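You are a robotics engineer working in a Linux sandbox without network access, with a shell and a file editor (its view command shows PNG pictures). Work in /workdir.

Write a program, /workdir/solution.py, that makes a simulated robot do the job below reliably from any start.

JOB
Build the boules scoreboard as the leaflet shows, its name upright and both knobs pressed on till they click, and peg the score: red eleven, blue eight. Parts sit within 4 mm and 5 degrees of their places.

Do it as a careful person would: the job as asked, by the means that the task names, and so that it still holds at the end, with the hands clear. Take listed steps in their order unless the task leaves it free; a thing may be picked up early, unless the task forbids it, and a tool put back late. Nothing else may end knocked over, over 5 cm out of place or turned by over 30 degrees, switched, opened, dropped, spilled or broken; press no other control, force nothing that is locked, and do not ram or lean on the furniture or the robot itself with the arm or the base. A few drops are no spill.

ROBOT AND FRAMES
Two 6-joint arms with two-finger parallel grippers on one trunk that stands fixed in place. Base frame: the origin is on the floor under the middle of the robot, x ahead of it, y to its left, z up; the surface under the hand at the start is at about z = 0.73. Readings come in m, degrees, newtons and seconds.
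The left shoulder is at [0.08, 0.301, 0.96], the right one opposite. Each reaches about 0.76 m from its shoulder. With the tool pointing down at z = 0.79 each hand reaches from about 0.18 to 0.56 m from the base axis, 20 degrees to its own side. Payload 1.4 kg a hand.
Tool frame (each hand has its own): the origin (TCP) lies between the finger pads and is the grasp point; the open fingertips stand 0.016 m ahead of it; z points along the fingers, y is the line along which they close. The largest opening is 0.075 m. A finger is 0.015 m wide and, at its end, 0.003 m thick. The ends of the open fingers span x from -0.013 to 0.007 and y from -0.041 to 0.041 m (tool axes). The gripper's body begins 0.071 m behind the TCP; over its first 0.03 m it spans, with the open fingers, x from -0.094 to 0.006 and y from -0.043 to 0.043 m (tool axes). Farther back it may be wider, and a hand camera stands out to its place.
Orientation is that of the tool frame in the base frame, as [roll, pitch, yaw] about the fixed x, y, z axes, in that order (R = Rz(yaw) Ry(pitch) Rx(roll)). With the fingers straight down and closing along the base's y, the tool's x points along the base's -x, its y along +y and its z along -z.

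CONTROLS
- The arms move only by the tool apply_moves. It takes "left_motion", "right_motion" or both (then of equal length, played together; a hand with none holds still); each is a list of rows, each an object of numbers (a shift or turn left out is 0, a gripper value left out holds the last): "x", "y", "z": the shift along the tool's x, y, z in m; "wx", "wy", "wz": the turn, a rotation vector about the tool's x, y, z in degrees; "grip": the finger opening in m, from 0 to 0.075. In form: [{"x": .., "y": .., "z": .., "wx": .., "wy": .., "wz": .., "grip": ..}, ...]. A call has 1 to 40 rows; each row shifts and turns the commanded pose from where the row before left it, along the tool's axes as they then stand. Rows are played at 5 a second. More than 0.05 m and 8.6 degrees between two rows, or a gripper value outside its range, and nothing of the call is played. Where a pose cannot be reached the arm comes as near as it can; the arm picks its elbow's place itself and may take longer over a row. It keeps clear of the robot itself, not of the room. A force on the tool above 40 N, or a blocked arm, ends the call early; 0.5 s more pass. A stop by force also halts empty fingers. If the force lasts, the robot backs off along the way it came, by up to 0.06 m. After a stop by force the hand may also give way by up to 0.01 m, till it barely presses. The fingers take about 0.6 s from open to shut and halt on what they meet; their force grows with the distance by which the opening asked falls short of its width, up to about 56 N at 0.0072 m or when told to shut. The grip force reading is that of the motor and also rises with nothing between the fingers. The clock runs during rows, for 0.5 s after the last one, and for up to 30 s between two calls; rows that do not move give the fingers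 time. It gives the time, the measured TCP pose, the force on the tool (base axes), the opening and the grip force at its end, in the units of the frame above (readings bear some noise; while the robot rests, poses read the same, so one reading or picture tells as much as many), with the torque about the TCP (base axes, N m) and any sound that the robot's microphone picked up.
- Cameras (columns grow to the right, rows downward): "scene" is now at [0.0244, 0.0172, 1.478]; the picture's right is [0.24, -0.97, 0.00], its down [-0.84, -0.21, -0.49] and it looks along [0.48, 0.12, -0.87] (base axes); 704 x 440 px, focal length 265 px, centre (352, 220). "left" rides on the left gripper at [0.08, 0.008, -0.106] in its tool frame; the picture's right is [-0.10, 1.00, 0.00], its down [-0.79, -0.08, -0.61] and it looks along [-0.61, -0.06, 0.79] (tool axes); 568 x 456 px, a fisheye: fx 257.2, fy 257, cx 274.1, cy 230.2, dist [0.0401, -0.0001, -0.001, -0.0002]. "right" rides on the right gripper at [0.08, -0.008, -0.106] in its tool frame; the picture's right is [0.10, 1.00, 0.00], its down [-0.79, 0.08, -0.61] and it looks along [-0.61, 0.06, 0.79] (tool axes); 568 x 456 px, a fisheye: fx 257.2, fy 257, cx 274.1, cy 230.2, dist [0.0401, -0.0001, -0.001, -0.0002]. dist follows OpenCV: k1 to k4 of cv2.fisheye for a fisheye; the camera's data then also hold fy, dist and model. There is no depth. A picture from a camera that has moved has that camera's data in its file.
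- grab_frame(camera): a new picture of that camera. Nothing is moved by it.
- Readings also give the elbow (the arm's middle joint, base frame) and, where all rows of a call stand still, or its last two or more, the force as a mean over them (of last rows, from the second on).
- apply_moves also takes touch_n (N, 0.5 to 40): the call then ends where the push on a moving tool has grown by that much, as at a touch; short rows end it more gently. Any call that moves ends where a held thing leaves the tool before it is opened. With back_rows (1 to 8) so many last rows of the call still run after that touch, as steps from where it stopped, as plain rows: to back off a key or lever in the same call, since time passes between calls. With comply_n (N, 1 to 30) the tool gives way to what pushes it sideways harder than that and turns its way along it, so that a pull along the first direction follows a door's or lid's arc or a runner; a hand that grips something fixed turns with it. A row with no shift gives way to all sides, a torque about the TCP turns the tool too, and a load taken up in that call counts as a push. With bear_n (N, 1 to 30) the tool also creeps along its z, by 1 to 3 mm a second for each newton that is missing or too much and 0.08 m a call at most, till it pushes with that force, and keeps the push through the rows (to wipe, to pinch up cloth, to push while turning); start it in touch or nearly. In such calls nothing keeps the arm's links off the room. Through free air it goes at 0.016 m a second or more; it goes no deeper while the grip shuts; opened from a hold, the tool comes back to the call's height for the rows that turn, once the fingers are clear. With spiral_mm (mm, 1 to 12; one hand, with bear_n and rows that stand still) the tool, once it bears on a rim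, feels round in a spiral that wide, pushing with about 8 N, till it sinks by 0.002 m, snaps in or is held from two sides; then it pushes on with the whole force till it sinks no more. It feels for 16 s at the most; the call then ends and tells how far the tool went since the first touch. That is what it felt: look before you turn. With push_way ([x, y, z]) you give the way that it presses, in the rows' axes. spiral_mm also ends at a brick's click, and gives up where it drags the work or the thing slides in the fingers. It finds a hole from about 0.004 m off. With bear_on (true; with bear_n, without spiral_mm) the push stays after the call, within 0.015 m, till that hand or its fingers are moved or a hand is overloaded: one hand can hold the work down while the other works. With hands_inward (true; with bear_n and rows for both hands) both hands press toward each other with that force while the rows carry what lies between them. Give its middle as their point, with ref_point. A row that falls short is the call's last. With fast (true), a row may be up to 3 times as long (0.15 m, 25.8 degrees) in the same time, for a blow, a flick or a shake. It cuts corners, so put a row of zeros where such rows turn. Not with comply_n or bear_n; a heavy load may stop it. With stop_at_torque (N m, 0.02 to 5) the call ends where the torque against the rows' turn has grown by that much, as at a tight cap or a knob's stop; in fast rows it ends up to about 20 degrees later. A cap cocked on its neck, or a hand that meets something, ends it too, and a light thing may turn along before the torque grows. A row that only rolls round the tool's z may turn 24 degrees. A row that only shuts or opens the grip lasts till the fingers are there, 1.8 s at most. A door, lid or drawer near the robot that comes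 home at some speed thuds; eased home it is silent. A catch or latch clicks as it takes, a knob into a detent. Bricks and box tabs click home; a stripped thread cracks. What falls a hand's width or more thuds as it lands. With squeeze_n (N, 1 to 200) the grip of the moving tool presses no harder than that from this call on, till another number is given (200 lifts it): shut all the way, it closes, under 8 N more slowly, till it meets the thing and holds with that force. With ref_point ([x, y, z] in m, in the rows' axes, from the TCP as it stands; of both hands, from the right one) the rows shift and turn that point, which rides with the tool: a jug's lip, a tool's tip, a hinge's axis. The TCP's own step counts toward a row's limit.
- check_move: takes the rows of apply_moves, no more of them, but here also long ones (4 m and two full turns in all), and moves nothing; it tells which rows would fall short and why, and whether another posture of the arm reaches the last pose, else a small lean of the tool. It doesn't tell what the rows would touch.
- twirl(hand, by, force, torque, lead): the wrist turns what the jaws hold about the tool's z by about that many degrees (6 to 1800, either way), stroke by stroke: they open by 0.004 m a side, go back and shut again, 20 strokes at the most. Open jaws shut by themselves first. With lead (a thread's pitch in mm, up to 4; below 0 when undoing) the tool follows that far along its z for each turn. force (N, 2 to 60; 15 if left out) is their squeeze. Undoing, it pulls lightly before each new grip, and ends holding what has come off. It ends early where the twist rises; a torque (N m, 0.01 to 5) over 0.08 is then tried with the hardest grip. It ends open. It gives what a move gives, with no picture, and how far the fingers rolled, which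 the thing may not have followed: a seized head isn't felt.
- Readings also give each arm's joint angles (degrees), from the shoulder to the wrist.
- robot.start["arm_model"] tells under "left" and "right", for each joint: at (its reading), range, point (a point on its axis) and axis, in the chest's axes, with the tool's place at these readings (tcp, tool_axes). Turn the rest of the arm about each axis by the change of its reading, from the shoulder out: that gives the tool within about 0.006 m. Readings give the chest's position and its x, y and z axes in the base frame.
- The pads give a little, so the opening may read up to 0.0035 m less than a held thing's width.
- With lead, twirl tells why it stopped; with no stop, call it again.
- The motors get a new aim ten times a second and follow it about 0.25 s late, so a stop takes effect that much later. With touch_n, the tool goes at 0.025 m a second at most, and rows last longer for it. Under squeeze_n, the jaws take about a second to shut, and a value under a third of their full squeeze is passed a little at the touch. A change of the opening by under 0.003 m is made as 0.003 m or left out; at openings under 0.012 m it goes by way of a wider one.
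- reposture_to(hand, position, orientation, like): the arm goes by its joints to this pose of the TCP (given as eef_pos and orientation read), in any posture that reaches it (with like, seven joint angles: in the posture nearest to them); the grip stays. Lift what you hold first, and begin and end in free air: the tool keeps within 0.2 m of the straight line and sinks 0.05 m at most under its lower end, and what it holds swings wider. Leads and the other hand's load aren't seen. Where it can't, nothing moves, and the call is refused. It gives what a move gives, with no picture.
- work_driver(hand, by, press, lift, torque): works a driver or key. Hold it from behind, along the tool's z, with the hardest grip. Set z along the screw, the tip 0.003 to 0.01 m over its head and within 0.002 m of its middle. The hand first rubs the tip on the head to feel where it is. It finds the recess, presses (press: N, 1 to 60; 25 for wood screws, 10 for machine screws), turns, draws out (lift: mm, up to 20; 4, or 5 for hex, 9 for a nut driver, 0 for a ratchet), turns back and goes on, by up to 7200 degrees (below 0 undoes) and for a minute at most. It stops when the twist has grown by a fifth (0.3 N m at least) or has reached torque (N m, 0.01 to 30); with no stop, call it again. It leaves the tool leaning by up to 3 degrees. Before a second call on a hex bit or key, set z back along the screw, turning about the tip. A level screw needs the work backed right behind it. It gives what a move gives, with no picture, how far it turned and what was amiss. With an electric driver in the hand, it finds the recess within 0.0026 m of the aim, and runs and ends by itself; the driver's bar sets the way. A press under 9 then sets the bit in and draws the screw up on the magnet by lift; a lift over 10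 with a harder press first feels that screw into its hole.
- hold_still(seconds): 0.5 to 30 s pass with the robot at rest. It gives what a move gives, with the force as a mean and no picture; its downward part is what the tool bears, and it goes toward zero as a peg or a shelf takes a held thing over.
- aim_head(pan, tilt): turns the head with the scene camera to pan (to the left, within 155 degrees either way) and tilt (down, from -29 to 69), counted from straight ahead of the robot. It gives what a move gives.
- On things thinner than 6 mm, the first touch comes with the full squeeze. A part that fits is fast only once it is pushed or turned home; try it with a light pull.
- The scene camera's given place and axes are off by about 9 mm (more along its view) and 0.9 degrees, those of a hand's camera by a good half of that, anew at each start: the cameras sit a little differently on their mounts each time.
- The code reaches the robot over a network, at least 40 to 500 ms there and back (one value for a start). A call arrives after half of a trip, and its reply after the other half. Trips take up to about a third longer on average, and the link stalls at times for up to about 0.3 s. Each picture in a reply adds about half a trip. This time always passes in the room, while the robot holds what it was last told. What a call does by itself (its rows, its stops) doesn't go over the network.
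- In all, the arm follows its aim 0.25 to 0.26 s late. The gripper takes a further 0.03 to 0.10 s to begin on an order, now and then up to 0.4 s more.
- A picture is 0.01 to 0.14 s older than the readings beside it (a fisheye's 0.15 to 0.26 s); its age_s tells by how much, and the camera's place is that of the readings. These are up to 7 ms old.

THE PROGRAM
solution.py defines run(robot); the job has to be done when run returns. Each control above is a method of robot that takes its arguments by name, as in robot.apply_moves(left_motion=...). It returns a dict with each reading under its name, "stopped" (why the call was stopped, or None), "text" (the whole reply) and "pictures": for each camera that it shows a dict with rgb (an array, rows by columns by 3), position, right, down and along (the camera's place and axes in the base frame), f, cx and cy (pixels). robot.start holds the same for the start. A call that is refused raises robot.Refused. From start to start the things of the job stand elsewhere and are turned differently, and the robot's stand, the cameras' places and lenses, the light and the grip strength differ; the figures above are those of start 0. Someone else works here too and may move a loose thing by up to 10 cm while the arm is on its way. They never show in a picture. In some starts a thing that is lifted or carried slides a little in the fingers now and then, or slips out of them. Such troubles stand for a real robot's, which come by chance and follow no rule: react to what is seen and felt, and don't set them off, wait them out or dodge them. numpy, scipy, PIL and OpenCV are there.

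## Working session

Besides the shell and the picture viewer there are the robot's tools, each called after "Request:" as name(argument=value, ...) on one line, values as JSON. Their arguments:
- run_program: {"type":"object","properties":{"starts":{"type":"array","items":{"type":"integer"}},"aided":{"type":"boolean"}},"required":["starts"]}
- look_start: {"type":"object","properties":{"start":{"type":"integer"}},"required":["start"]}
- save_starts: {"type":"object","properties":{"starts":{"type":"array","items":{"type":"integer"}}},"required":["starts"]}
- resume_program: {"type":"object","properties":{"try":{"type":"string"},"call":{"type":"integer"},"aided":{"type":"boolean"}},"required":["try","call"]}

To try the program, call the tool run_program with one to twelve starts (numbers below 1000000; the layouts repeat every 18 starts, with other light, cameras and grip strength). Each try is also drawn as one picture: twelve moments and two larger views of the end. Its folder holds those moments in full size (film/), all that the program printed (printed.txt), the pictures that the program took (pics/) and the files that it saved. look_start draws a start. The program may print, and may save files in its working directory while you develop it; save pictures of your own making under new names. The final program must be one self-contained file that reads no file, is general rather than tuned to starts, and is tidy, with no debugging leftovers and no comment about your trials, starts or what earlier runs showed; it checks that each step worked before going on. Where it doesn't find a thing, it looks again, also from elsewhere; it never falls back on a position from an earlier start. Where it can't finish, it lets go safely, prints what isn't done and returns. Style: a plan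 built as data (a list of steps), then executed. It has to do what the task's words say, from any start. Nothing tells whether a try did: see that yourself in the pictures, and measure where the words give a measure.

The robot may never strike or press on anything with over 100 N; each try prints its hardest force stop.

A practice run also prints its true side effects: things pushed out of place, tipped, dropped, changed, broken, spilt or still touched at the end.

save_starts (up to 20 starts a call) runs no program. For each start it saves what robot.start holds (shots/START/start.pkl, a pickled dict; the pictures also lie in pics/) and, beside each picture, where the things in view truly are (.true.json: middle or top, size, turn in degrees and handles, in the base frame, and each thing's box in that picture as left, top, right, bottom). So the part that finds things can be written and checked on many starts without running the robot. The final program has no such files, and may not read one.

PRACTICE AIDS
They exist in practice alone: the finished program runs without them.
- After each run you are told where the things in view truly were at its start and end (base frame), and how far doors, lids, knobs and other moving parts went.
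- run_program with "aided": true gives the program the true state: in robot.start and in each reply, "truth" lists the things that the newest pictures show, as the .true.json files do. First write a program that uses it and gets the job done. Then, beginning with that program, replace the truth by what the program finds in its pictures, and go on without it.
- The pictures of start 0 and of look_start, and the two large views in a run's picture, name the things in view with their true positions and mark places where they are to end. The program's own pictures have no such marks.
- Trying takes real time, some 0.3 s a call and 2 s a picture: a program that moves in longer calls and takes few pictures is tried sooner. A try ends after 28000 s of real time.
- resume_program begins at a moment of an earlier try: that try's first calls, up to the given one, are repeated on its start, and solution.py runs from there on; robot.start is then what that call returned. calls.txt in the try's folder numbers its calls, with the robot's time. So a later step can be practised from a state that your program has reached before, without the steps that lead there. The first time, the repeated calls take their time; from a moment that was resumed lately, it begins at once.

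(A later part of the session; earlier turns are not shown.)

View /workdir/pics/a.png

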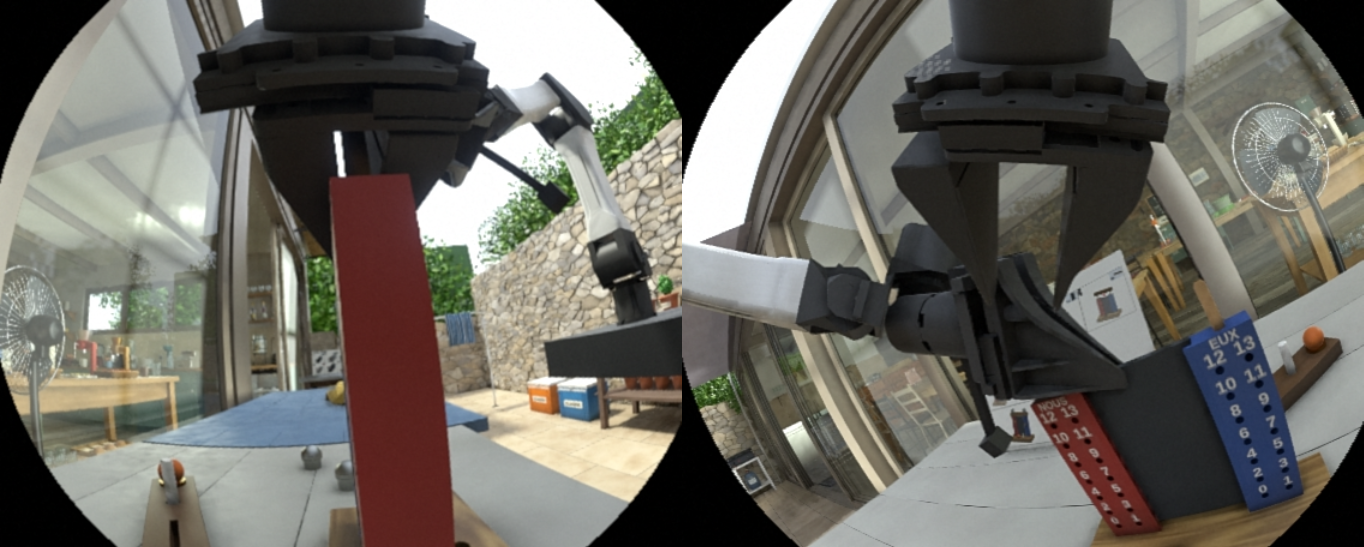

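```bash
cd /workdir && t(){ n=$(grep "$2" runs/016_start$1/trace.txt | head -1 | awk '{print $1}'); L=1 W=400 dev/tr 016_start$1 $n $((n+$3)) | sed -E '/ look /{s/ (foot|rpos|bpos|nbar|slat|leaf|fkno|skno|fpeg|speg) [0-9!/]+//g}; s/ trim .*//' | cut -c1-130; }; t 21 "take chalk" 36; echo; t 33 "take chalk" 75 | head -70
```

```text
1212 look left,right hold 87 jack 76 chal 74
1212 place chalk
1212 bring chalk
1212 take chalk right grip [0 -3 47] z[0 0.77 -0.64]
1215 fingers 28.0 -> 28.3 force 0
1218 look right hold 83 jack 56 chal 62
1220 se2 [-1.3 -0.2 -2.4] deg 0.27
1222 look right hold 82 jack 56 chal 57
1224 se2 [-0.7 0.6 0.1] deg 0.20
1225 gl [-0.3 -0.9 1.6] deg 0.2 
1226 gl [0.9 -0.5 1.9] deg 0.3 
1227 gl [0.8 -0.4 2] deg 0.3 
1228 gl [-1.2 -0.3 -0.5] deg 0.5 
1229 fingers 0.0 -> 11.0 force 30
1230 gl [-2 0.7 -4.5] deg 0.6 
1232 look right hold 86 jack 67 chal 50 
1232 insert chalk short 0 strength 13
1235 observe left   
1240 search second peg False 
1240 look left,right hold 86 jack 65 chal 60/60 chalk off [11.11 -12.33 25.58] rot [-29.25 -21.39 0.56]
1240 ! settle Trouble('out of reach')
1240 ! insert Trouble('out of reach')
1240 ! bring Trouble('out of reach')
1240 ! place Trouble('out of reach')
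1242 search second peg False 
1242 look right hold 86 jack 63 chal 67 chalk off [9.57 -10.14 27.42] rot [-27.62 -20.04 0.42]
1242 place chalk
1242 bring chalk
1242 put right 
1248 look right chal 92 

321 look left,right hold 81/78 jack 58
321 place chalk
321 bring chalk
321 take chalk left grip [0 -3 47] z[0 0.77 -0.64]
324 fingers 28.0 -> 27.6 force 0
327 look left hold 80 jack 61 chal 27
327 lose chalk tumbled=False
327 ! take Trouble("the chalk isn't where it was")
327 ! bring Trouble("the chalk isn't where it was")
327 ! place Trouble("the chalk isn't where it was")
327 find
327 observe left  
328 observe right  
333 look left,right,scene hold 86/64/85 jack 32/73/72
333 spot chalk True
333 place chalk
333 bring chalk
333 take chalk right grip [0 -3 46] z[0 0.87 -0.5]
336 fingers 28.0 -> 28.0 force 0
339 look right hold 78 jack 55 chal 54
340 se1 [0.7 1.4 -3.8] deg 0.36
342 look right hold 81 jack 59 chal 31
343 se1 [0.3 -0.7 -0.8] deg 0.18
344 gl [1.5 0.5 2.4] deg 0.4 
345 gl [-0.1 -0.1 -0.3] deg 0.3 
346 fingers 0.0 -> 10.9 force 30
347 gl [0.1 -0.7 -1.5] deg 0.2 
349 look right hold 88 jack 70 chal 60 
349 insert chalk short 0 strength 21
351 observe left   
355 look left,right hold 46 chal 79/85 chalk off [-0.51 -0.05 31.38] rot [1.2 0.83 0.15]
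356 se1 [0.3 2 -3.8] deg 0.36
359 look left,right hold 49 chal 97/83 chalk off [-0.41 -1.47 23.12] rot [-0.12 -0.07 0.46]
361 se2 [0.1 0.1 -0.6] deg 0.24
362 gl [1.3 2.3 9.4] deg 1.0 tip [-2.8 -1.6 25.4] rot [-0.4 0.9 -0.1]
362 enter chalk short 0 strength 22
363 stir 1.0N r2 tip [1 0 18.6] rot [-0.2 -0.1 -0]
364 stir 1.0N r2 tip [0.5 0.1 13.4] rot [-0.5 -0.1 -0.1]
365 gl [-0.6 1 2.6] deg 0.3 tip [0.2 -1.3 6.7] rot [-0.1 -0.3 0.2]
366 gl [0 0.2 9] deg 0.6 tip [0 0.1 6] rot [0.4 -0.1 0.4]
367 stir 1.5N r1 tip [1.1 -1.4 6.2] rot [0 -0.1 -0]
370 look left,right hold 58 chal 69 chalk off [1.45 -1.64 9.32] rot [0.02 -0.07 -0.42]
371 stir 2.0N r1 tip [1.3 -0.5 8.7] rot [0.2 -0.3 0]
372 stir 2.5N r1 tip [1 -0.7 8.6] rot [0 -0.3 0.1]
372 withdraw chalk short 0 strength 22
373 gl [-0.6 -0.6 -4.7] deg 0.4 tip [1 0.3 15.9] rot [0.1 -0.4 0.1]
374 gl [-0.3 -0.5 -3.5] deg 0.6 tip [0.7 0.2 24.3] rot [-0.2 -0.4 -0.3]
374 observe left   
378 look left,right hold 85/53 chal 89/76 chalk off [0.73 -0.65 22.15] rot [-0.59 -1.4 -0.06]
379 se1 [0.3 -2.2 -0.6] deg 0.48
382 look left,right hold 85/53 chal 75/84 chalk off [-0.51 4.28 27.69] rot [0.79 0.4 -0.37]
383 se1 [0.2 0.3 1.2] deg 0.13
384 gl [-0.1 0.4 2.4] deg 0.2 tip [-0.3 -0.5 18.4] rot [0 0.2 -0]
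384 enter chalk short 0 strength 21
385 stir 1.0N r2 tip [0.4 -2 13.9] rot [-0.4 -0.6 0.2]
386 gl [-0.7 1.3 2.2] deg 0.5 tip [0.1 -1.5 8] rot [0 -0.3 0.4]
387 gl [0.9 0.5 10.7] deg 0.1 tip [-1 0 7.8] rot [0.1 0 -0.1]
388 stir 1.5N r1 tip [-0.4 0.7 7.8] rot [0.3 0.1 0.1]
389 stir 2.0N r1 tip [-0.3 0.4 7.7] rot [0.4 -0.3 0.1]
392 look left,right hold 56 chal 96/65 chalk off [0.4 -1.14 11.23] rot [0.38 -0.15 0.46]
393 stir 2.5N r1 tip [0.4 -1.7 11.7] rot [0.1 -0.5 0.2]
393 withdraw chalk short 0 strength 22
394 gl [-0.1 0.7 -3.2] deg 0.4 tip [-0.1 -0.8 20.5] rot [-0.3 -0.3 -0.1]
395 gl [-1.4 1.1 -5.8] deg 0.6 tip [0.9 -1.8 26.6] rot [-0.3 -0.4 0.3]
395 observe left   
```

```bash
cd /workdir; wc -l src/*; cat src/a_geometry.py src/b_shapes.py
```

```text
   216 src/a_geometry.py
   290 src/b_shapes.py
   102 src/c_picture.py
   260 src/d_world.py
   350 src/e_arms.py
   216 src/f_paths.py
   271 src/g_grips.py
   469 src/h_job.py
    62 src/i_plan.py
  2236 total
"""Builds the boules scoreboard from its leaflet and pegs the score.

Every part has a small model. One filter fits the models' edges to the pictures of all three
cameras, and so learns where the parts are and how far the arms are from their readings. Grips and
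paths are searched for in that picture of the table. The job is a list of steps; each is looked at
after it was done, and is done again where it didn't work.
"""
import itertools
import math
from collections import Counter
from dataclasses import dataclass

import cv2
import numpy as np
from scipy.spatial import ConvexHull
from scipy.spatial.transform import Rotation

SCORE = {"red": 11, "blue": 8}
TABLE = 0.73
HANDS = ("left", "right")
X, Y, Z = np.eye(3)


class Trouble(Exception):
    """A step didn't work this time."""


class NoWay(Trouble):
    """No clear way was found, and nothing has moved."""


class NoGrip(Trouble):
    """No grip takes a part where it has to go."""


# ---------------------------------------------------------------- geometry (metres and degrees)

def norm(v, **options):
    return np.linalg.norm(v, **options)


def unit(v):
    v = np.asarray(v, float)
    return v / np.maximum(norm(v, axis=-1, keepdims=True), 1e-12)


def shift(x=0.0, y=0.0, z=0.0):
    """A pose, or an array of poses, that only shifts."""
    x, y, z = np.broadcast_arrays(x, y, z)
    T = np.tile(np.eye(4), x.shape + (1, 1))
    T[..., 0, 3], T[..., 1, 3], T[..., 2, 3] = x, y, z
    return T


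def move(v):
    return shift(*np.moveaxis(np.asarray(v, float), -1, 0))


def turn(axis, degrees):
    """A pose, or an array of poses, that only turns about a unit axis."""
    a = np.radians(degrees)[..., None, None]
    K = np.zeros((4, 4))
    K[:3, :3] = np.cross(np.eye(3), axis)
    return np.eye(4) + np.sin(a) * K + (1 - np.cos(a)) * (K @ K)


def twist(v):
    """The pose of a shift and a rotation vector in radians."""
    T = move(v[:3])
    T[:3, :3] = cv2.Rodrigues(np.array(v[3:], float))[0]
    return T


def untwist(T):
    return np.r_[T[:3, 3], Rotation.from_matrix(T[:3, :3]).as_rotvec()]


def frame(axes, origin=(0, 0, 0)):
    T = move(origin)
    T[:3, :3] = Rotation.from_matrix(np.array(axes, float).T).as_matrix()
    return T


def inv(T):
    out = np.array(T)
    out[..., :3, :3] = np.swapaxes(T[..., :3, :3], -1, -2)
    out[..., :3, 3] = -(out[..., :3, :3] @ T[..., :3, 3:])[..., 0]
    return out


def apply(T, points):
    """Points moved by a pose; an array of poses gives an array of results."""
    points = np.asarray(points, float)
    origin = T[..., :3, 3] if points.ndim == 1 else T[..., None, :3, 3]
    return points @ np.swapaxes(T[..., :3, :3], -1, -2) + origin


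def between(A, B, shares):
    """Poses on the straight way from one to another."""
    step = untwist(inv(A) @ B)
    return np.array([A @ twist(step * share) for share in shares])


def apart(A, B):
    """The distance and the angle between poses."""
    trace = (A[..., :3, :3] * B[..., :3, :3]).sum((-1, -2))
    return norm(A[..., :3, 3] - B[..., :3, 3], axis=-1), np.degrees(np.arccos(np.clip((trace - 1) / 2, -1, 1)))


def angle(u, v):
    return np.degrees(np.arccos(np.clip((unit(u) * unit(v)).sum(-1), -1, 1)))


def heading(v):
    return np.degrees(np.arctan2(v[..., 1], v[..., 0]))


def wrap(degrees):
    return (degrees + 180) % 360 - 180


def grid(*values):
    """All combinations of the values, as one array for each."""
    return [g.ravel() for g in np.meshgrid(*[np.asarray(v, float) for v in values], indexing="ij")]


def span(reach, step):
    n = int(reach / step + 0.5)
    return np.arange(-n, n + 1) * step


def circle(axis, count):
    u = unit(np.cross(axis, X if abs(axis[0]) < 0.8 else Y))
    a = np.arange(count)[:, None] * (2 * np.pi / count) + 0.1
    return np.cos(a) * u + np.sin(a) * np.cross(axis, u)


def corners(low, high):
    return np.array(list(itertools.product(*zip(low, high))), float)


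DOWN = np.diag([-1.0, 1.0, -1.0, 1.0])


def hand_axes(yaw=0.0, lean=0.0, roll=0.0):
    """Fingers down, then leant forward, headed along yaw and rolled about themselves."""
    return turn(Z, yaw) @ turn(Y, -np.asarray(lean)) @ DOWN @ turn(Z, roll)


class Chain:
    """An arm's joints in closed form: a yaw, three pitches, a side bend and a roll."""
    JOINTS = [0, 1, 3, 4, 5, 6]
    LEVEL = np.array([0.0, 0.0, 90.0, 0.0, 90.0, 0.0])
    AHEAD = frame([-Z, Y, X])

    def __init__(self, start, hand):
        model = start["arm_model"][hand]
        self.low, self.high = np.array(model["range"])[self.JOINTS].T
        chest = frame(start["chest axes"], start["chest position"])
        T, points = chest, []
        for joint, level in zip(self.JOINTS, self.LEVEL):
            point = np.array(model["point"][joint])
            points.append(apply(T, point))
            T = T @ move(point) @ turn(unit(model["axis"][joint]), level - model["at"][joint]) @ move(-point)
        wrist = np.array([points[4][0], points[0][1], points[5][2]])
        self.side = math.copysign(1, model["axis"][0][2])
        self.base = np.array([points[0][0], points[0][1], points[1][2]])
        self.stub = points[1][0] - points[0][0]
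        self.upper = points[2][2] - points[1][2]
        self.fore = norm(points[3] - points[2])
        self.crook = math.degrees(math.asin((points[3][2] - points[2][2]) / self.fore))
        self.neck = wrist[0] - points[3][0]
        self.tool = self.AHEAD[:3, :3].T @ (apply(T, model["tcp"]) - wrist)

    def links(self, q):
        """Frames at the shoulder, elbow, forearm's end and wrist, and the tool's pose."""
        q = np.moveaxis(np.asarray(q, float) - self.LEVEL, -1, 0)
        shoulder = move(self.base) @ turn(Z, self.side * q[0]) @ shift(self.stub) @ turn(Y, q[1])
        elbow = shoulder @ shift(z=self.upper) @ turn(Y, q[2] - self.crook)
        end = elbow @ shift(self.fore) @ turn(Y, q[3] + self.crook)
        wrist = end @ shift(self.neck) @ turn(Z, -self.side * q[4])
        return shoulder, elbow, end, wrist, wrist @ turn(X, self.side * q[5]) @ self.AHEAD @ move(self.tool)

    def pose(self, q):
        return self.links(q)[-1]

    def jacobian(self, q):
        """The tool's shift and turn (radians) for one degree at each joint."""
        shoulder, elbow, end, wrist, tool = self.links(q)
        axes = np.array([self.side * Z, shoulder[:3, 1], elbow[:3, 1], end[:3, 1],
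                         -self.side * wrist[:3, 2], self.side * wrist[:3, 0]])
        points = np.array([self.base] + [T[:3, 3] for T in (shoulder, elbow, end, wrist, wrist)])
        return np.radians(np.vstack([np.cross(axes, tool[:3, 3] - points).T, axes.T]))

    def angles(self, T):
        """Joint angles for poses of the tool; the elbow is far out of its range where the arm is too short."""
        wrist = apply(T, -self.tool) - self.base
        yaw = heading(wrist)
        M = turn(Z, -yaw) @ T @ inv(self.AHEAD)
        pitch = np.arctan2(-M[..., 2, 0], M[..., 0, 0])
        bend = np.degrees(np.arcsin(np.clip(M[..., 1, 0], -1, 1)))
        roll = np.degrees(np.arctan2(-M[..., 1, 2], M[..., 1, 1]))
        out = np.hypot(wrist[..., 0], wrist[..., 1]) - self.stub - self.neck * np.cos(pitch)
        up = wrist[..., 2] + self.neck * np.sin(pitch)
        c = (out ** 2 + up ** 2 - self.upper ** 2 - self.fore ** 2) / (2 * self.upper * self.fore)
        fold = np.arccos(np.clip(c, -1, 1))
        shoulder = np.degrees(np.arctan2(out, up) - np.arctan2(self.fore * np.sin(fold), self.upper + self.fore * np.cos(fold)))
        elbow = np.degrees(fold) + self.crook
        return np.stack([self.side * yaw, shoulder, np.where(c < 1, elbow, -300 * c),
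                         wrap(np.degrees(pitch) - shoulder - elbow + 90), 90 - self.side * bend, self.side * roll], -1)

    def slack(self, q):
        """Degrees to the nearest joint limit; a stretched elbow and a hard side bend count as limits."""
        low = np.maximum(self.low, [-110, -60, self.crook + 12, -90, 12, -180])
        high = np.minimum(self.high, [110, 110, 180, 90, 168, 180])
        return np.minimum(q - low, high - q).min(-1)


# ---------------------------------------------------------------- the parts' models (millimetres)

MM = 0.001
CUES = ("crease", "hole", "dark", "steel", "white", "wood", "red", "blue", "yellow", "orange", "brown")


class Shape:
    """A thing's looks and bulk: edges to find in pictures, and convex solids. Built in millimetres."""

    def __init__(self):
        self.solids, self.blocks, self.rods, self.balls = [], [], [], []
        self.edges = np.zeros((0, 17))

    def solid(self, vertices):
        vertices = np.asarray(vertices, float) * MM
        planes = ConvexHull(vertices).equations
        self.solids.append(planes[np.unique(planes.round(5), axis=0, return_index=True)[1]])
        self.blocks.append((vertices.min(0), vertices.max(0)))
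        return self

    @property
    def middle(self):
        return np.mean(self.blocks[0], axis=0)

    def spheres(self):
        """Centres and radii of spheres that fill the blocks."""
        rows = []
        for low, high in self.blocks:
            radius = (high - low).min() / 2
            counts = np.ceil((high - low - 2 * radius) / max(1.6 * radius, 0.012) - 1e-6).astype(int) + 1
            centres = grid(*[np.linspace(a + radius, b - radius, n) for a, b, n in zip(low, high, counts)])
            rows.append(np.column_stack(centres + [np.full(counts.prod(), radius)]))
        return np.vstack(rows)

    def _edge(self, points, along, out, face, other, cue):
        columns = [np.broadcast_to(np.asarray(v, float), points.shape) for v in (along, out, face, other)]
        labels = np.tile([CUES.index(cue), norm(points[1] - points[0]) * MM], (len(points), 1))
        self.edges = np.vstack([self.edges, np.hstack([points * MM, labels] + columns)])

    def line(self, a, b, out, face, other, cue, gap=4):
        """A straight edge between two faces; out points away from the stuff that cue names."""
        a, b = np.asarray(a, float), np.asarray(b, float)
        points = np.linspace(a, b, max(3, round(norm(b - a) / gap)) + 2)[1:-1]
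        self._edge(points, unit(b - a), out, face, other, cue)
        return self

    def box(self, low, high, cue=None, skip=()):
        """skip names the faces, like "-z", whose edges don't show."""
        ends = np.array([low, high], float)
        for u, i, j in itertools.product(range(3), (0, 1), (0, 1)):
            v = (u + 1) % 3
            if cue and "-+"[i] + "xyz"[u] not in skip and "-+"[j] + "xyz"[v] not in skip:
                a, b = ends.copy()
                a[u] = b[u] = ends[i, u]
                a[v] = b[v] = ends[j, v]
                one, two = np.eye(3)[u] * (2 * i - 1), np.eye(3)[v] * (2 * j - 1)
                self.line(a, b, one + two, one, two, cue)
        return self.solid(corners(low, high))

    def patch(self, centre, u, v, cue, gap=2):
        """A rectangle with the half sides u and v, in the face that looks along u x v."""
        face = unit(np.cross(u, v))
        for out, along in ((u, v), (-u, v), (v, u), (-v, u)):
            self.line(centre + out - along, centre + out + along, out, face, face, cue, gap)
        return self

    def hole(self, centre, face, radius, count):
        rim = circle(face, count)
        self._edge(centre + radius * rim, np.cross(face, rim), rim, face, face, "hole")
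        return self

    def rod(self, x, y, low, high, radius, cue, rims=()):
        """An upright cylinder; rims lists the ends (-1, 1) that show."""
        self.rods.append((np.array([x, y, low]) * MM, np.array([x, y, high]) * MM, radius * MM, CUES.index(cue)))
        ring = circle(Z, 24)
        for end in rims:
            centre = np.array([x, y, high if end > 0 else low])
            self._edge(centre + radius * ring, np.cross(Z, ring), ring + end * Z, end * Z, ring, cue)
        return self.solid(np.vstack([radius * circle(Z, 12) + (x, y, z) for z in (low, high)]))

    def ball(self, z, radius, cue):
        self.balls.append((z * MM * Z, radius * MM, CUES.index(cue)))
        return self.solid(np.vstack([radius * (math.cos(a) * circle(Z, 8) + math.sin(a) * Z) + z * Z
                                     for a in (-1.3, -0.65, 0, 0.65, 1.3)]))

    def outline(self, eye):
        """The edge points that face an eye, as rows of place, cue, spacing, direction and outward way."""
        E = self.edges.copy()
        view = unit(eye - E[:, :3])
        facing = np.sort([(view * E[:, 11:14]).sum(1), (view * E[:, 14:17]).sum(1)], axis=0)
        flat = (E[:, 11:14] * E[:, 14:17]).sum(1) > 0.99
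        E[(facing[0] > 0) & ~flat, 3] = CUES.index("crease")
        rows = [E[np.where(flat | (facing[0] > 0), facing[0] > 0.15, facing[1] > 0), :11]]
        for a, b, radius, cue in self.rods:
            off = (eye - a) * (1, 1, 0)
            c = min(radius / max(norm(off), 1e-6), 1.0)
            line = np.linspace(a, b, max(3, round(norm(b - a) / 0.002)) + 2)[1:-1]
            for side in (-1, 1) if c < 0.9 else ():
                out = c * unit(off) + side * math.sqrt(1 - c * c) * np.cross(Z, unit(off))
                rows.append(np.hstack([line + radius * out, np.tile(np.r_[cue, 0.002, Z, out], (len(line), 1))]))
        for centre, radius, cue in self.balls:
            view, c = unit(eye - centre), min(radius / norm(eye - centre), 0.99)
            ring = circle(view, 48)
            out = c * view + math.sqrt(1 - c * c) * ring
            rows.append(np.hstack([centre + radius * out, np.tile([cue, radius / 8], (48, 1)), np.cross(view, ring), out]))
        return np.vstack(rows)

    def hides(self, eye, points, grow):
        """Which points lie in or behind the solids, grown by so much, as seen from the eye."""
        hidden = np.zeros(len(points), bool)
        for planes in self.solids:
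            start = planes[:, :3] @ eye + planes[:, 3] - grow
            if start.max() > 0:
                slope = (points - eye) @ planes[:, :3].T + 1e-12
                t = -start / slope
                hidden |= np.where(slope < 0, t, 0).max(1) < np.where(slope >= 0, t, 1).min(1).clip(0, 1)
        return hidden


FOOT_TOP, POST_HEIGHT, BAR_HEIGHT, TENON = 25.6, 165.0, 24.0, 18.0
SIDE = {"red": -1, "blue": 1}
CHALK_HOLE, RING = (25.0, -26.0), (-25.0, -26.0)


def mortise(colour):
    return np.array([65.0 * SIDE[colour], 22.0, FOOT_TOP])


def score_hole(points):
    """Even scores run up a post's left side and odd ones up its right."""
    return np.array([10.0 if points % 2 else -10.0, -9.0, 16.0 + 21.0 * (points // 2)])


def foot_shape():
    """It stands on z = 0 with its front to -y; so do the other parts."""
    shape = Shape().box((-110, -52, 0), (110, 52, FOOT_TOP), "wood")
    for colour in SIDE:
        shape.patch(mortise(colour), 16.5 * X, 6.3 * Y, "hole")
    return shape.hole(np.r_[CHALK_HOLE, FOOT_TOP], Z, 6.4, 20).rod(*RING, FOOT_TOP, 31, 15, "crease", (1,))


def post_shape(colour):
    left, right = sorted((20 * SIDE[colour], -26 * SIDE[colour]))
    shape = Shape().box((left, -9, 0), (right, 9, POST_HEIGHT), colour)
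    for points in range(14):
        shape.hole(score_hole(points), -Y, 2.7, 8)
    return shape.box((-16, -6, -TENON), (16, 6, 0), "wood", ("+z",)).rod(0, 0, POST_HEIGHT, POST_HEIGHT + 34, 4, "wood")


def bar_shape():
    shape = Shape().box((-95, -12, 0), (95, 12, BAR_HEIGHT), "wood")
    for x in (-65, 65):
        shape.hole(np.array([x, 0, BAR_HEIGHT]), Z, 4.4, 16).hole(x * X, -Z, 4.4, 16)
    return shape


def leaflet_shape():
    """A panel that leans back from its lower edge; its brown plan view stands out."""
    up = np.array([0, math.sin(math.radians(28)), math.cos(math.radians(28))])
    plan = 101.5 * X + 50 * up
    shape = Shape().patch(153 * up, 210 * X, 149 * up, "white", 12).patch(plan, 72.5 * X, 34 * up, "wood", 4)
    shape.solid([plan + x * X + h * up + y * Y for x in (-72.5, 72.5) for h in (-34, 34) for y in (0, 5)])
    for k in range(8):
        shape.solid([x * X + (37.7 * k + h) * up + y * Y for x in (-210, 210) for h in (0, 37.7) for y in (0, 170 - 22 * k)])
    return shape


@dataclass
class Grip:
    pose: np.ndarray         # the tool's, in the thing's frame
    width: float
    cost: float


def pinches(width, points, closing, ahead, tilts, pads, cost):
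    """Grips that close along an axis, tilted about it from ahead, with a point at a place (x, z) on the pads."""
    grips = []
    for point, tilt, (x, z), side in itertools.product(points, tilts, pads, (1, -1)):
        way = turn(closing, tilt)[:3, :3] @ ahead
        pose = frame([np.cross(side * closing, way), side * closing, way], np.array(point) * MM) @ shift(-x * MM, 0, -z * MM)
        grips.append(Grip(pose, width * MM, cost(point, tilt) + 0.1 * (z - pads[0][1])))
    return grips


def resting(shape, *turns):
    """The shape, turned in these ways, with its middle over the origin and its lowest point on z = 0."""
    poses = []
    for T in turns:
        T = T @ move(-shape.middle)
        lowest = min(apply(T, corners(*block))[:, 2].min() for block in shape.blocks)
        poses.append(shift(z=-lowest) @ T)
    return poses


@dataclass(eq=False)
class Kind:
    """What is known of a kind of thing beforehand."""
    shape: Shape
    cue: str                 # the stuff that it is sought by
    rests: list              # how it can lie on the table, the usual way first
    twins: np.ndarray        # turns that leave it the same
    grips: list = ()
    squeeze: float = 50.0
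    weight: float = 0.1
    spare: float = 0.008     # between it and each open finger
    contrast: float = 1.0    # how well its edges show


SAME, HALVES, ROUND = turn(Z, [0]), turn(Z, [0, 180]), turn(Z, np.arange(0, 360, 15))
UPRIGHT, LYING = np.eye(4), turn(X, -90)


def make_kinds():
    foot, bar, holder = foot_shape(), bar_shape(), Shape().box((-110, -25, 0), (110, 25, 22), "brown")
    slate, leaflet = Shape().box((-43.5, -3, 0), (43.5, 3, 160), "dark"), leaflet_shape()
    jack, chalk = Shape().ball(0, 15, "orange"), Shape().rod(0, 0, 0, 60, 6, "white", (-1, 1))
    knob = Shape().ball(19, 15, "steel").rod(0, 0, 0, 10, 12.5, "steel", (-1,))
    peg = Shape().rod(0, 0, -17.5, 0, 7.1, "yellow", (-1, 1)).rod(0, 0, 0, 16, 2.5, "wood", (1,))
    walls = [pinches(2 * half, [(x, y, FOOT_TOP) for x in (-65, 65)], Y, -Z, span(30, 5), [(-4, -0.5)], lambda p, t: abs(t) / 12)
             for y, half in ((40.1, 11.9), (-18.1, 33.9))]
    kinds = {
        "foot": Kind(foot, "wood", resting(foot, UPRIGHT), SAME, walls[0] + walls[1], 200, 4.8, 0.0035),
        "bar": Kind(bar, "wood", resting(bar, UPRIGHT, LYING), HALVES,
                    pinches(24, [(x, 0, 12) for x in span(30, 15)], Y, -Z, span(60, 10), [(0, 4), (0, 8)], lambda p, t: abs(p[0]) / 30),
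                    200, 0.8),
        "holder": Kind(holder, "brown", resting(holder, UPRIGHT), SAME),
        "leaflet": Kind(leaflet, "wood", resting(leaflet, UPRIGHT), SAME),
        "slate": Kind(slate, "dark", resting(slate, LYING, UPRIGHT), HALVES,
                      pinches(6, [(x, 0, z) for x in span(24, 12) for z in (146, 153)], Y, -Z, span(80, 5), [(0, 3)],
                              lambda p, t: abs(p[0]) / 30 + (p[2] - 146) / 20), 200, 2.2),
        "jack": Kind(jack, "orange", resting(jack, UPRIGHT), (ROUND[:, None] @ turn(X, span(60, 15))).reshape(-1, 4, 4),
                     pinches(30, [(0, 0, 0)], X, -Z, [0], [(0, 4), (0, 8)], lambda p, t: 0), 25),
        "chalk": Kind(chalk, "white", resting(chalk, LYING, UPRIGHT), ROUND,
                      pinches(12, [(0, 0, 44), (0, 0, 52)], X, -Z, np.arange(0, 121, 10), [(0, 4), (0, 9)],
                              lambda p, t: (p[2] - 44) / 20), 35, contrast=0.8),
        "knob": Kind(knob, "steel", resting(knob, UPRIGHT, turn(X, -82)), ROUND,
                     pinches(30, [(0, 0, 19)], X, -Z, np.r_[0:41:10, 46, 52, 60:101:10], [(-1, 2), (0, 7)], lambda p, t: t / 60),
                     200, 0.6, contrast=0.72),
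        "peg": Kind(peg, "yellow", resting(peg, LYING, UPRIGHT), ROUND,
                    pinches(14, [(0, 0, -12), (0, 0, -9)], X, Z, np.arange(40, 131, 5), [(1, 9), (2, 11)], lambda p, t: t / 60)
                    + pinches(33.5, [(0, 0, -0.75)], Z, Y, span(40, 10), [(1, 8)], lambda p, t: 2), 40, contrast=0.87),
    }
    for colour in SIDE:
        post = post_shape(colour)
        kinds[colour] = Kind(post, colour, resting(post, *(LYING @ turn(Z, [0, 180, 90, -90]))), SAME,
                             pinches(46, [(-3 * SIDE[colour], 0, z) for z in range(30, 141, 15)], X, Y, np.arange(-70, 41, 5),
                                     [(0, 4), (0, 8)], lambda p, t: abs(p[2] - 70) / 60), 200, 0.95)
    return kinds


KINDS = make_kinds()
PARTS = {"foot": "foot", "red post": "red", "blue post": "blue", "holder": "holder", "name bar": "bar", "slate": "slate",
         "leaflet": "leaflet", "jack": "jack", "chalk": "chalk", "first knob": "knob", "second knob": "knob",
         "first peg": "peg", "second peg": "peg"}
IN_HOLDER = {"slate": (-55, 0, 6), "chalk": (32, 0, 6), "jack": (86, 0, 37)}


# ---------------------------------------------------------------- the robot's model

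OPEN = 0.075
CAMERA_MOUNTS = {"left": twist(np.r_[0.0795, 0.0078, -0.1068, np.radians([-28.5, -31.4, 91.7])]),
                 "right": twist(np.r_[0.0795, -0.0076, -0.1059, np.radians([-30.6, -27.75, 81.05])])}
JAW_OUTLINE = [
    [(-42.7, -37.5, -39.1), (-16.3, -37.5, -0.8), (-3.7, -37.5, 13.2), (5.6, -37.5, 13.4)],
    [(7.2, -39.6, 13.5), (8, -44.2, -14.3), (7.9, -61.8, -55.9), (7.2, -62.5, -63.5), (-21.4, -63, -63.3)],
    [(7.2, 37.5, 14.1), (-3.9, 37.5, 13.9), (-16.7, 37.5, 0.6), (-28, 37.5, -17.3)],
    [(-25.3, 59.4, -70.5), (6.2, 61.2, -69.1), (4.7, 62.2, -51.8), (7.2, 59.6, -49.1), (7.4, 44.5, -13.8), (7.3, 39.9, 12.3)],
    [(7.4, 26.4, -65.2), (8.2, 5, -65.7)],
    [(-41, -30.2, -98.6), (-39.3, -29.1, -89.2)],
    [(-31.7, 27.3, -91.2), (-30.9, 27.7, -99.4)],
]
FINGER_PROFILE = [(12, -6, 4), (5, -13, 5), (-4, -20, 7), (-15, -27, 10), (-29, -37, 16), (-45, -48, 22), (-61, -62, 26)]
PALM = Shape().box((-94, -43, -105), (8, 43, -64)).rod(-44, 0, -215, -105, 31, "dark").box((-14, -22, -135), (101, 22, -110))
FINGERS = {side: Shape().solid([(x, side * y, z) for z, far, thick in FINGER_PROFILE + [(14, -4, 3), (-70, -62, 25)]
                                for x, y in ((far, 0), (8, 0), (8, thick - 1), (0.4 * far, thick - 1))]) for side in (-1, 1)}
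TRUNK = Shape().box((-70, -450, 815), (165, 450, 892)).box((-60, -45, 892), (40, 45, 1330))
LIMB, WRIST = Shape().box((-20, -42, -42), (280, 42, 42)), Shape().box((-30, -35, -35), (100, 35, 95))


def jaw_shape(hand):
    """The open jaws' outline as their own camera sees it; the right hand mirrors the left."""
    shape, mirror = Shape(), 1 if hand == "left" else -1
    for line in JAW_OUTLINE:
        line = np.array(line) * (1, mirror, 1)
        for a, b in zip(line, line[1:]):
            view = unit(CAMERA_MOUNTS[hand][:3, 3] / MM - a)
            shape.line(a, b, mirror * np.cross(b - a, view), view, view, "dark", 2.5)
    return shape
```

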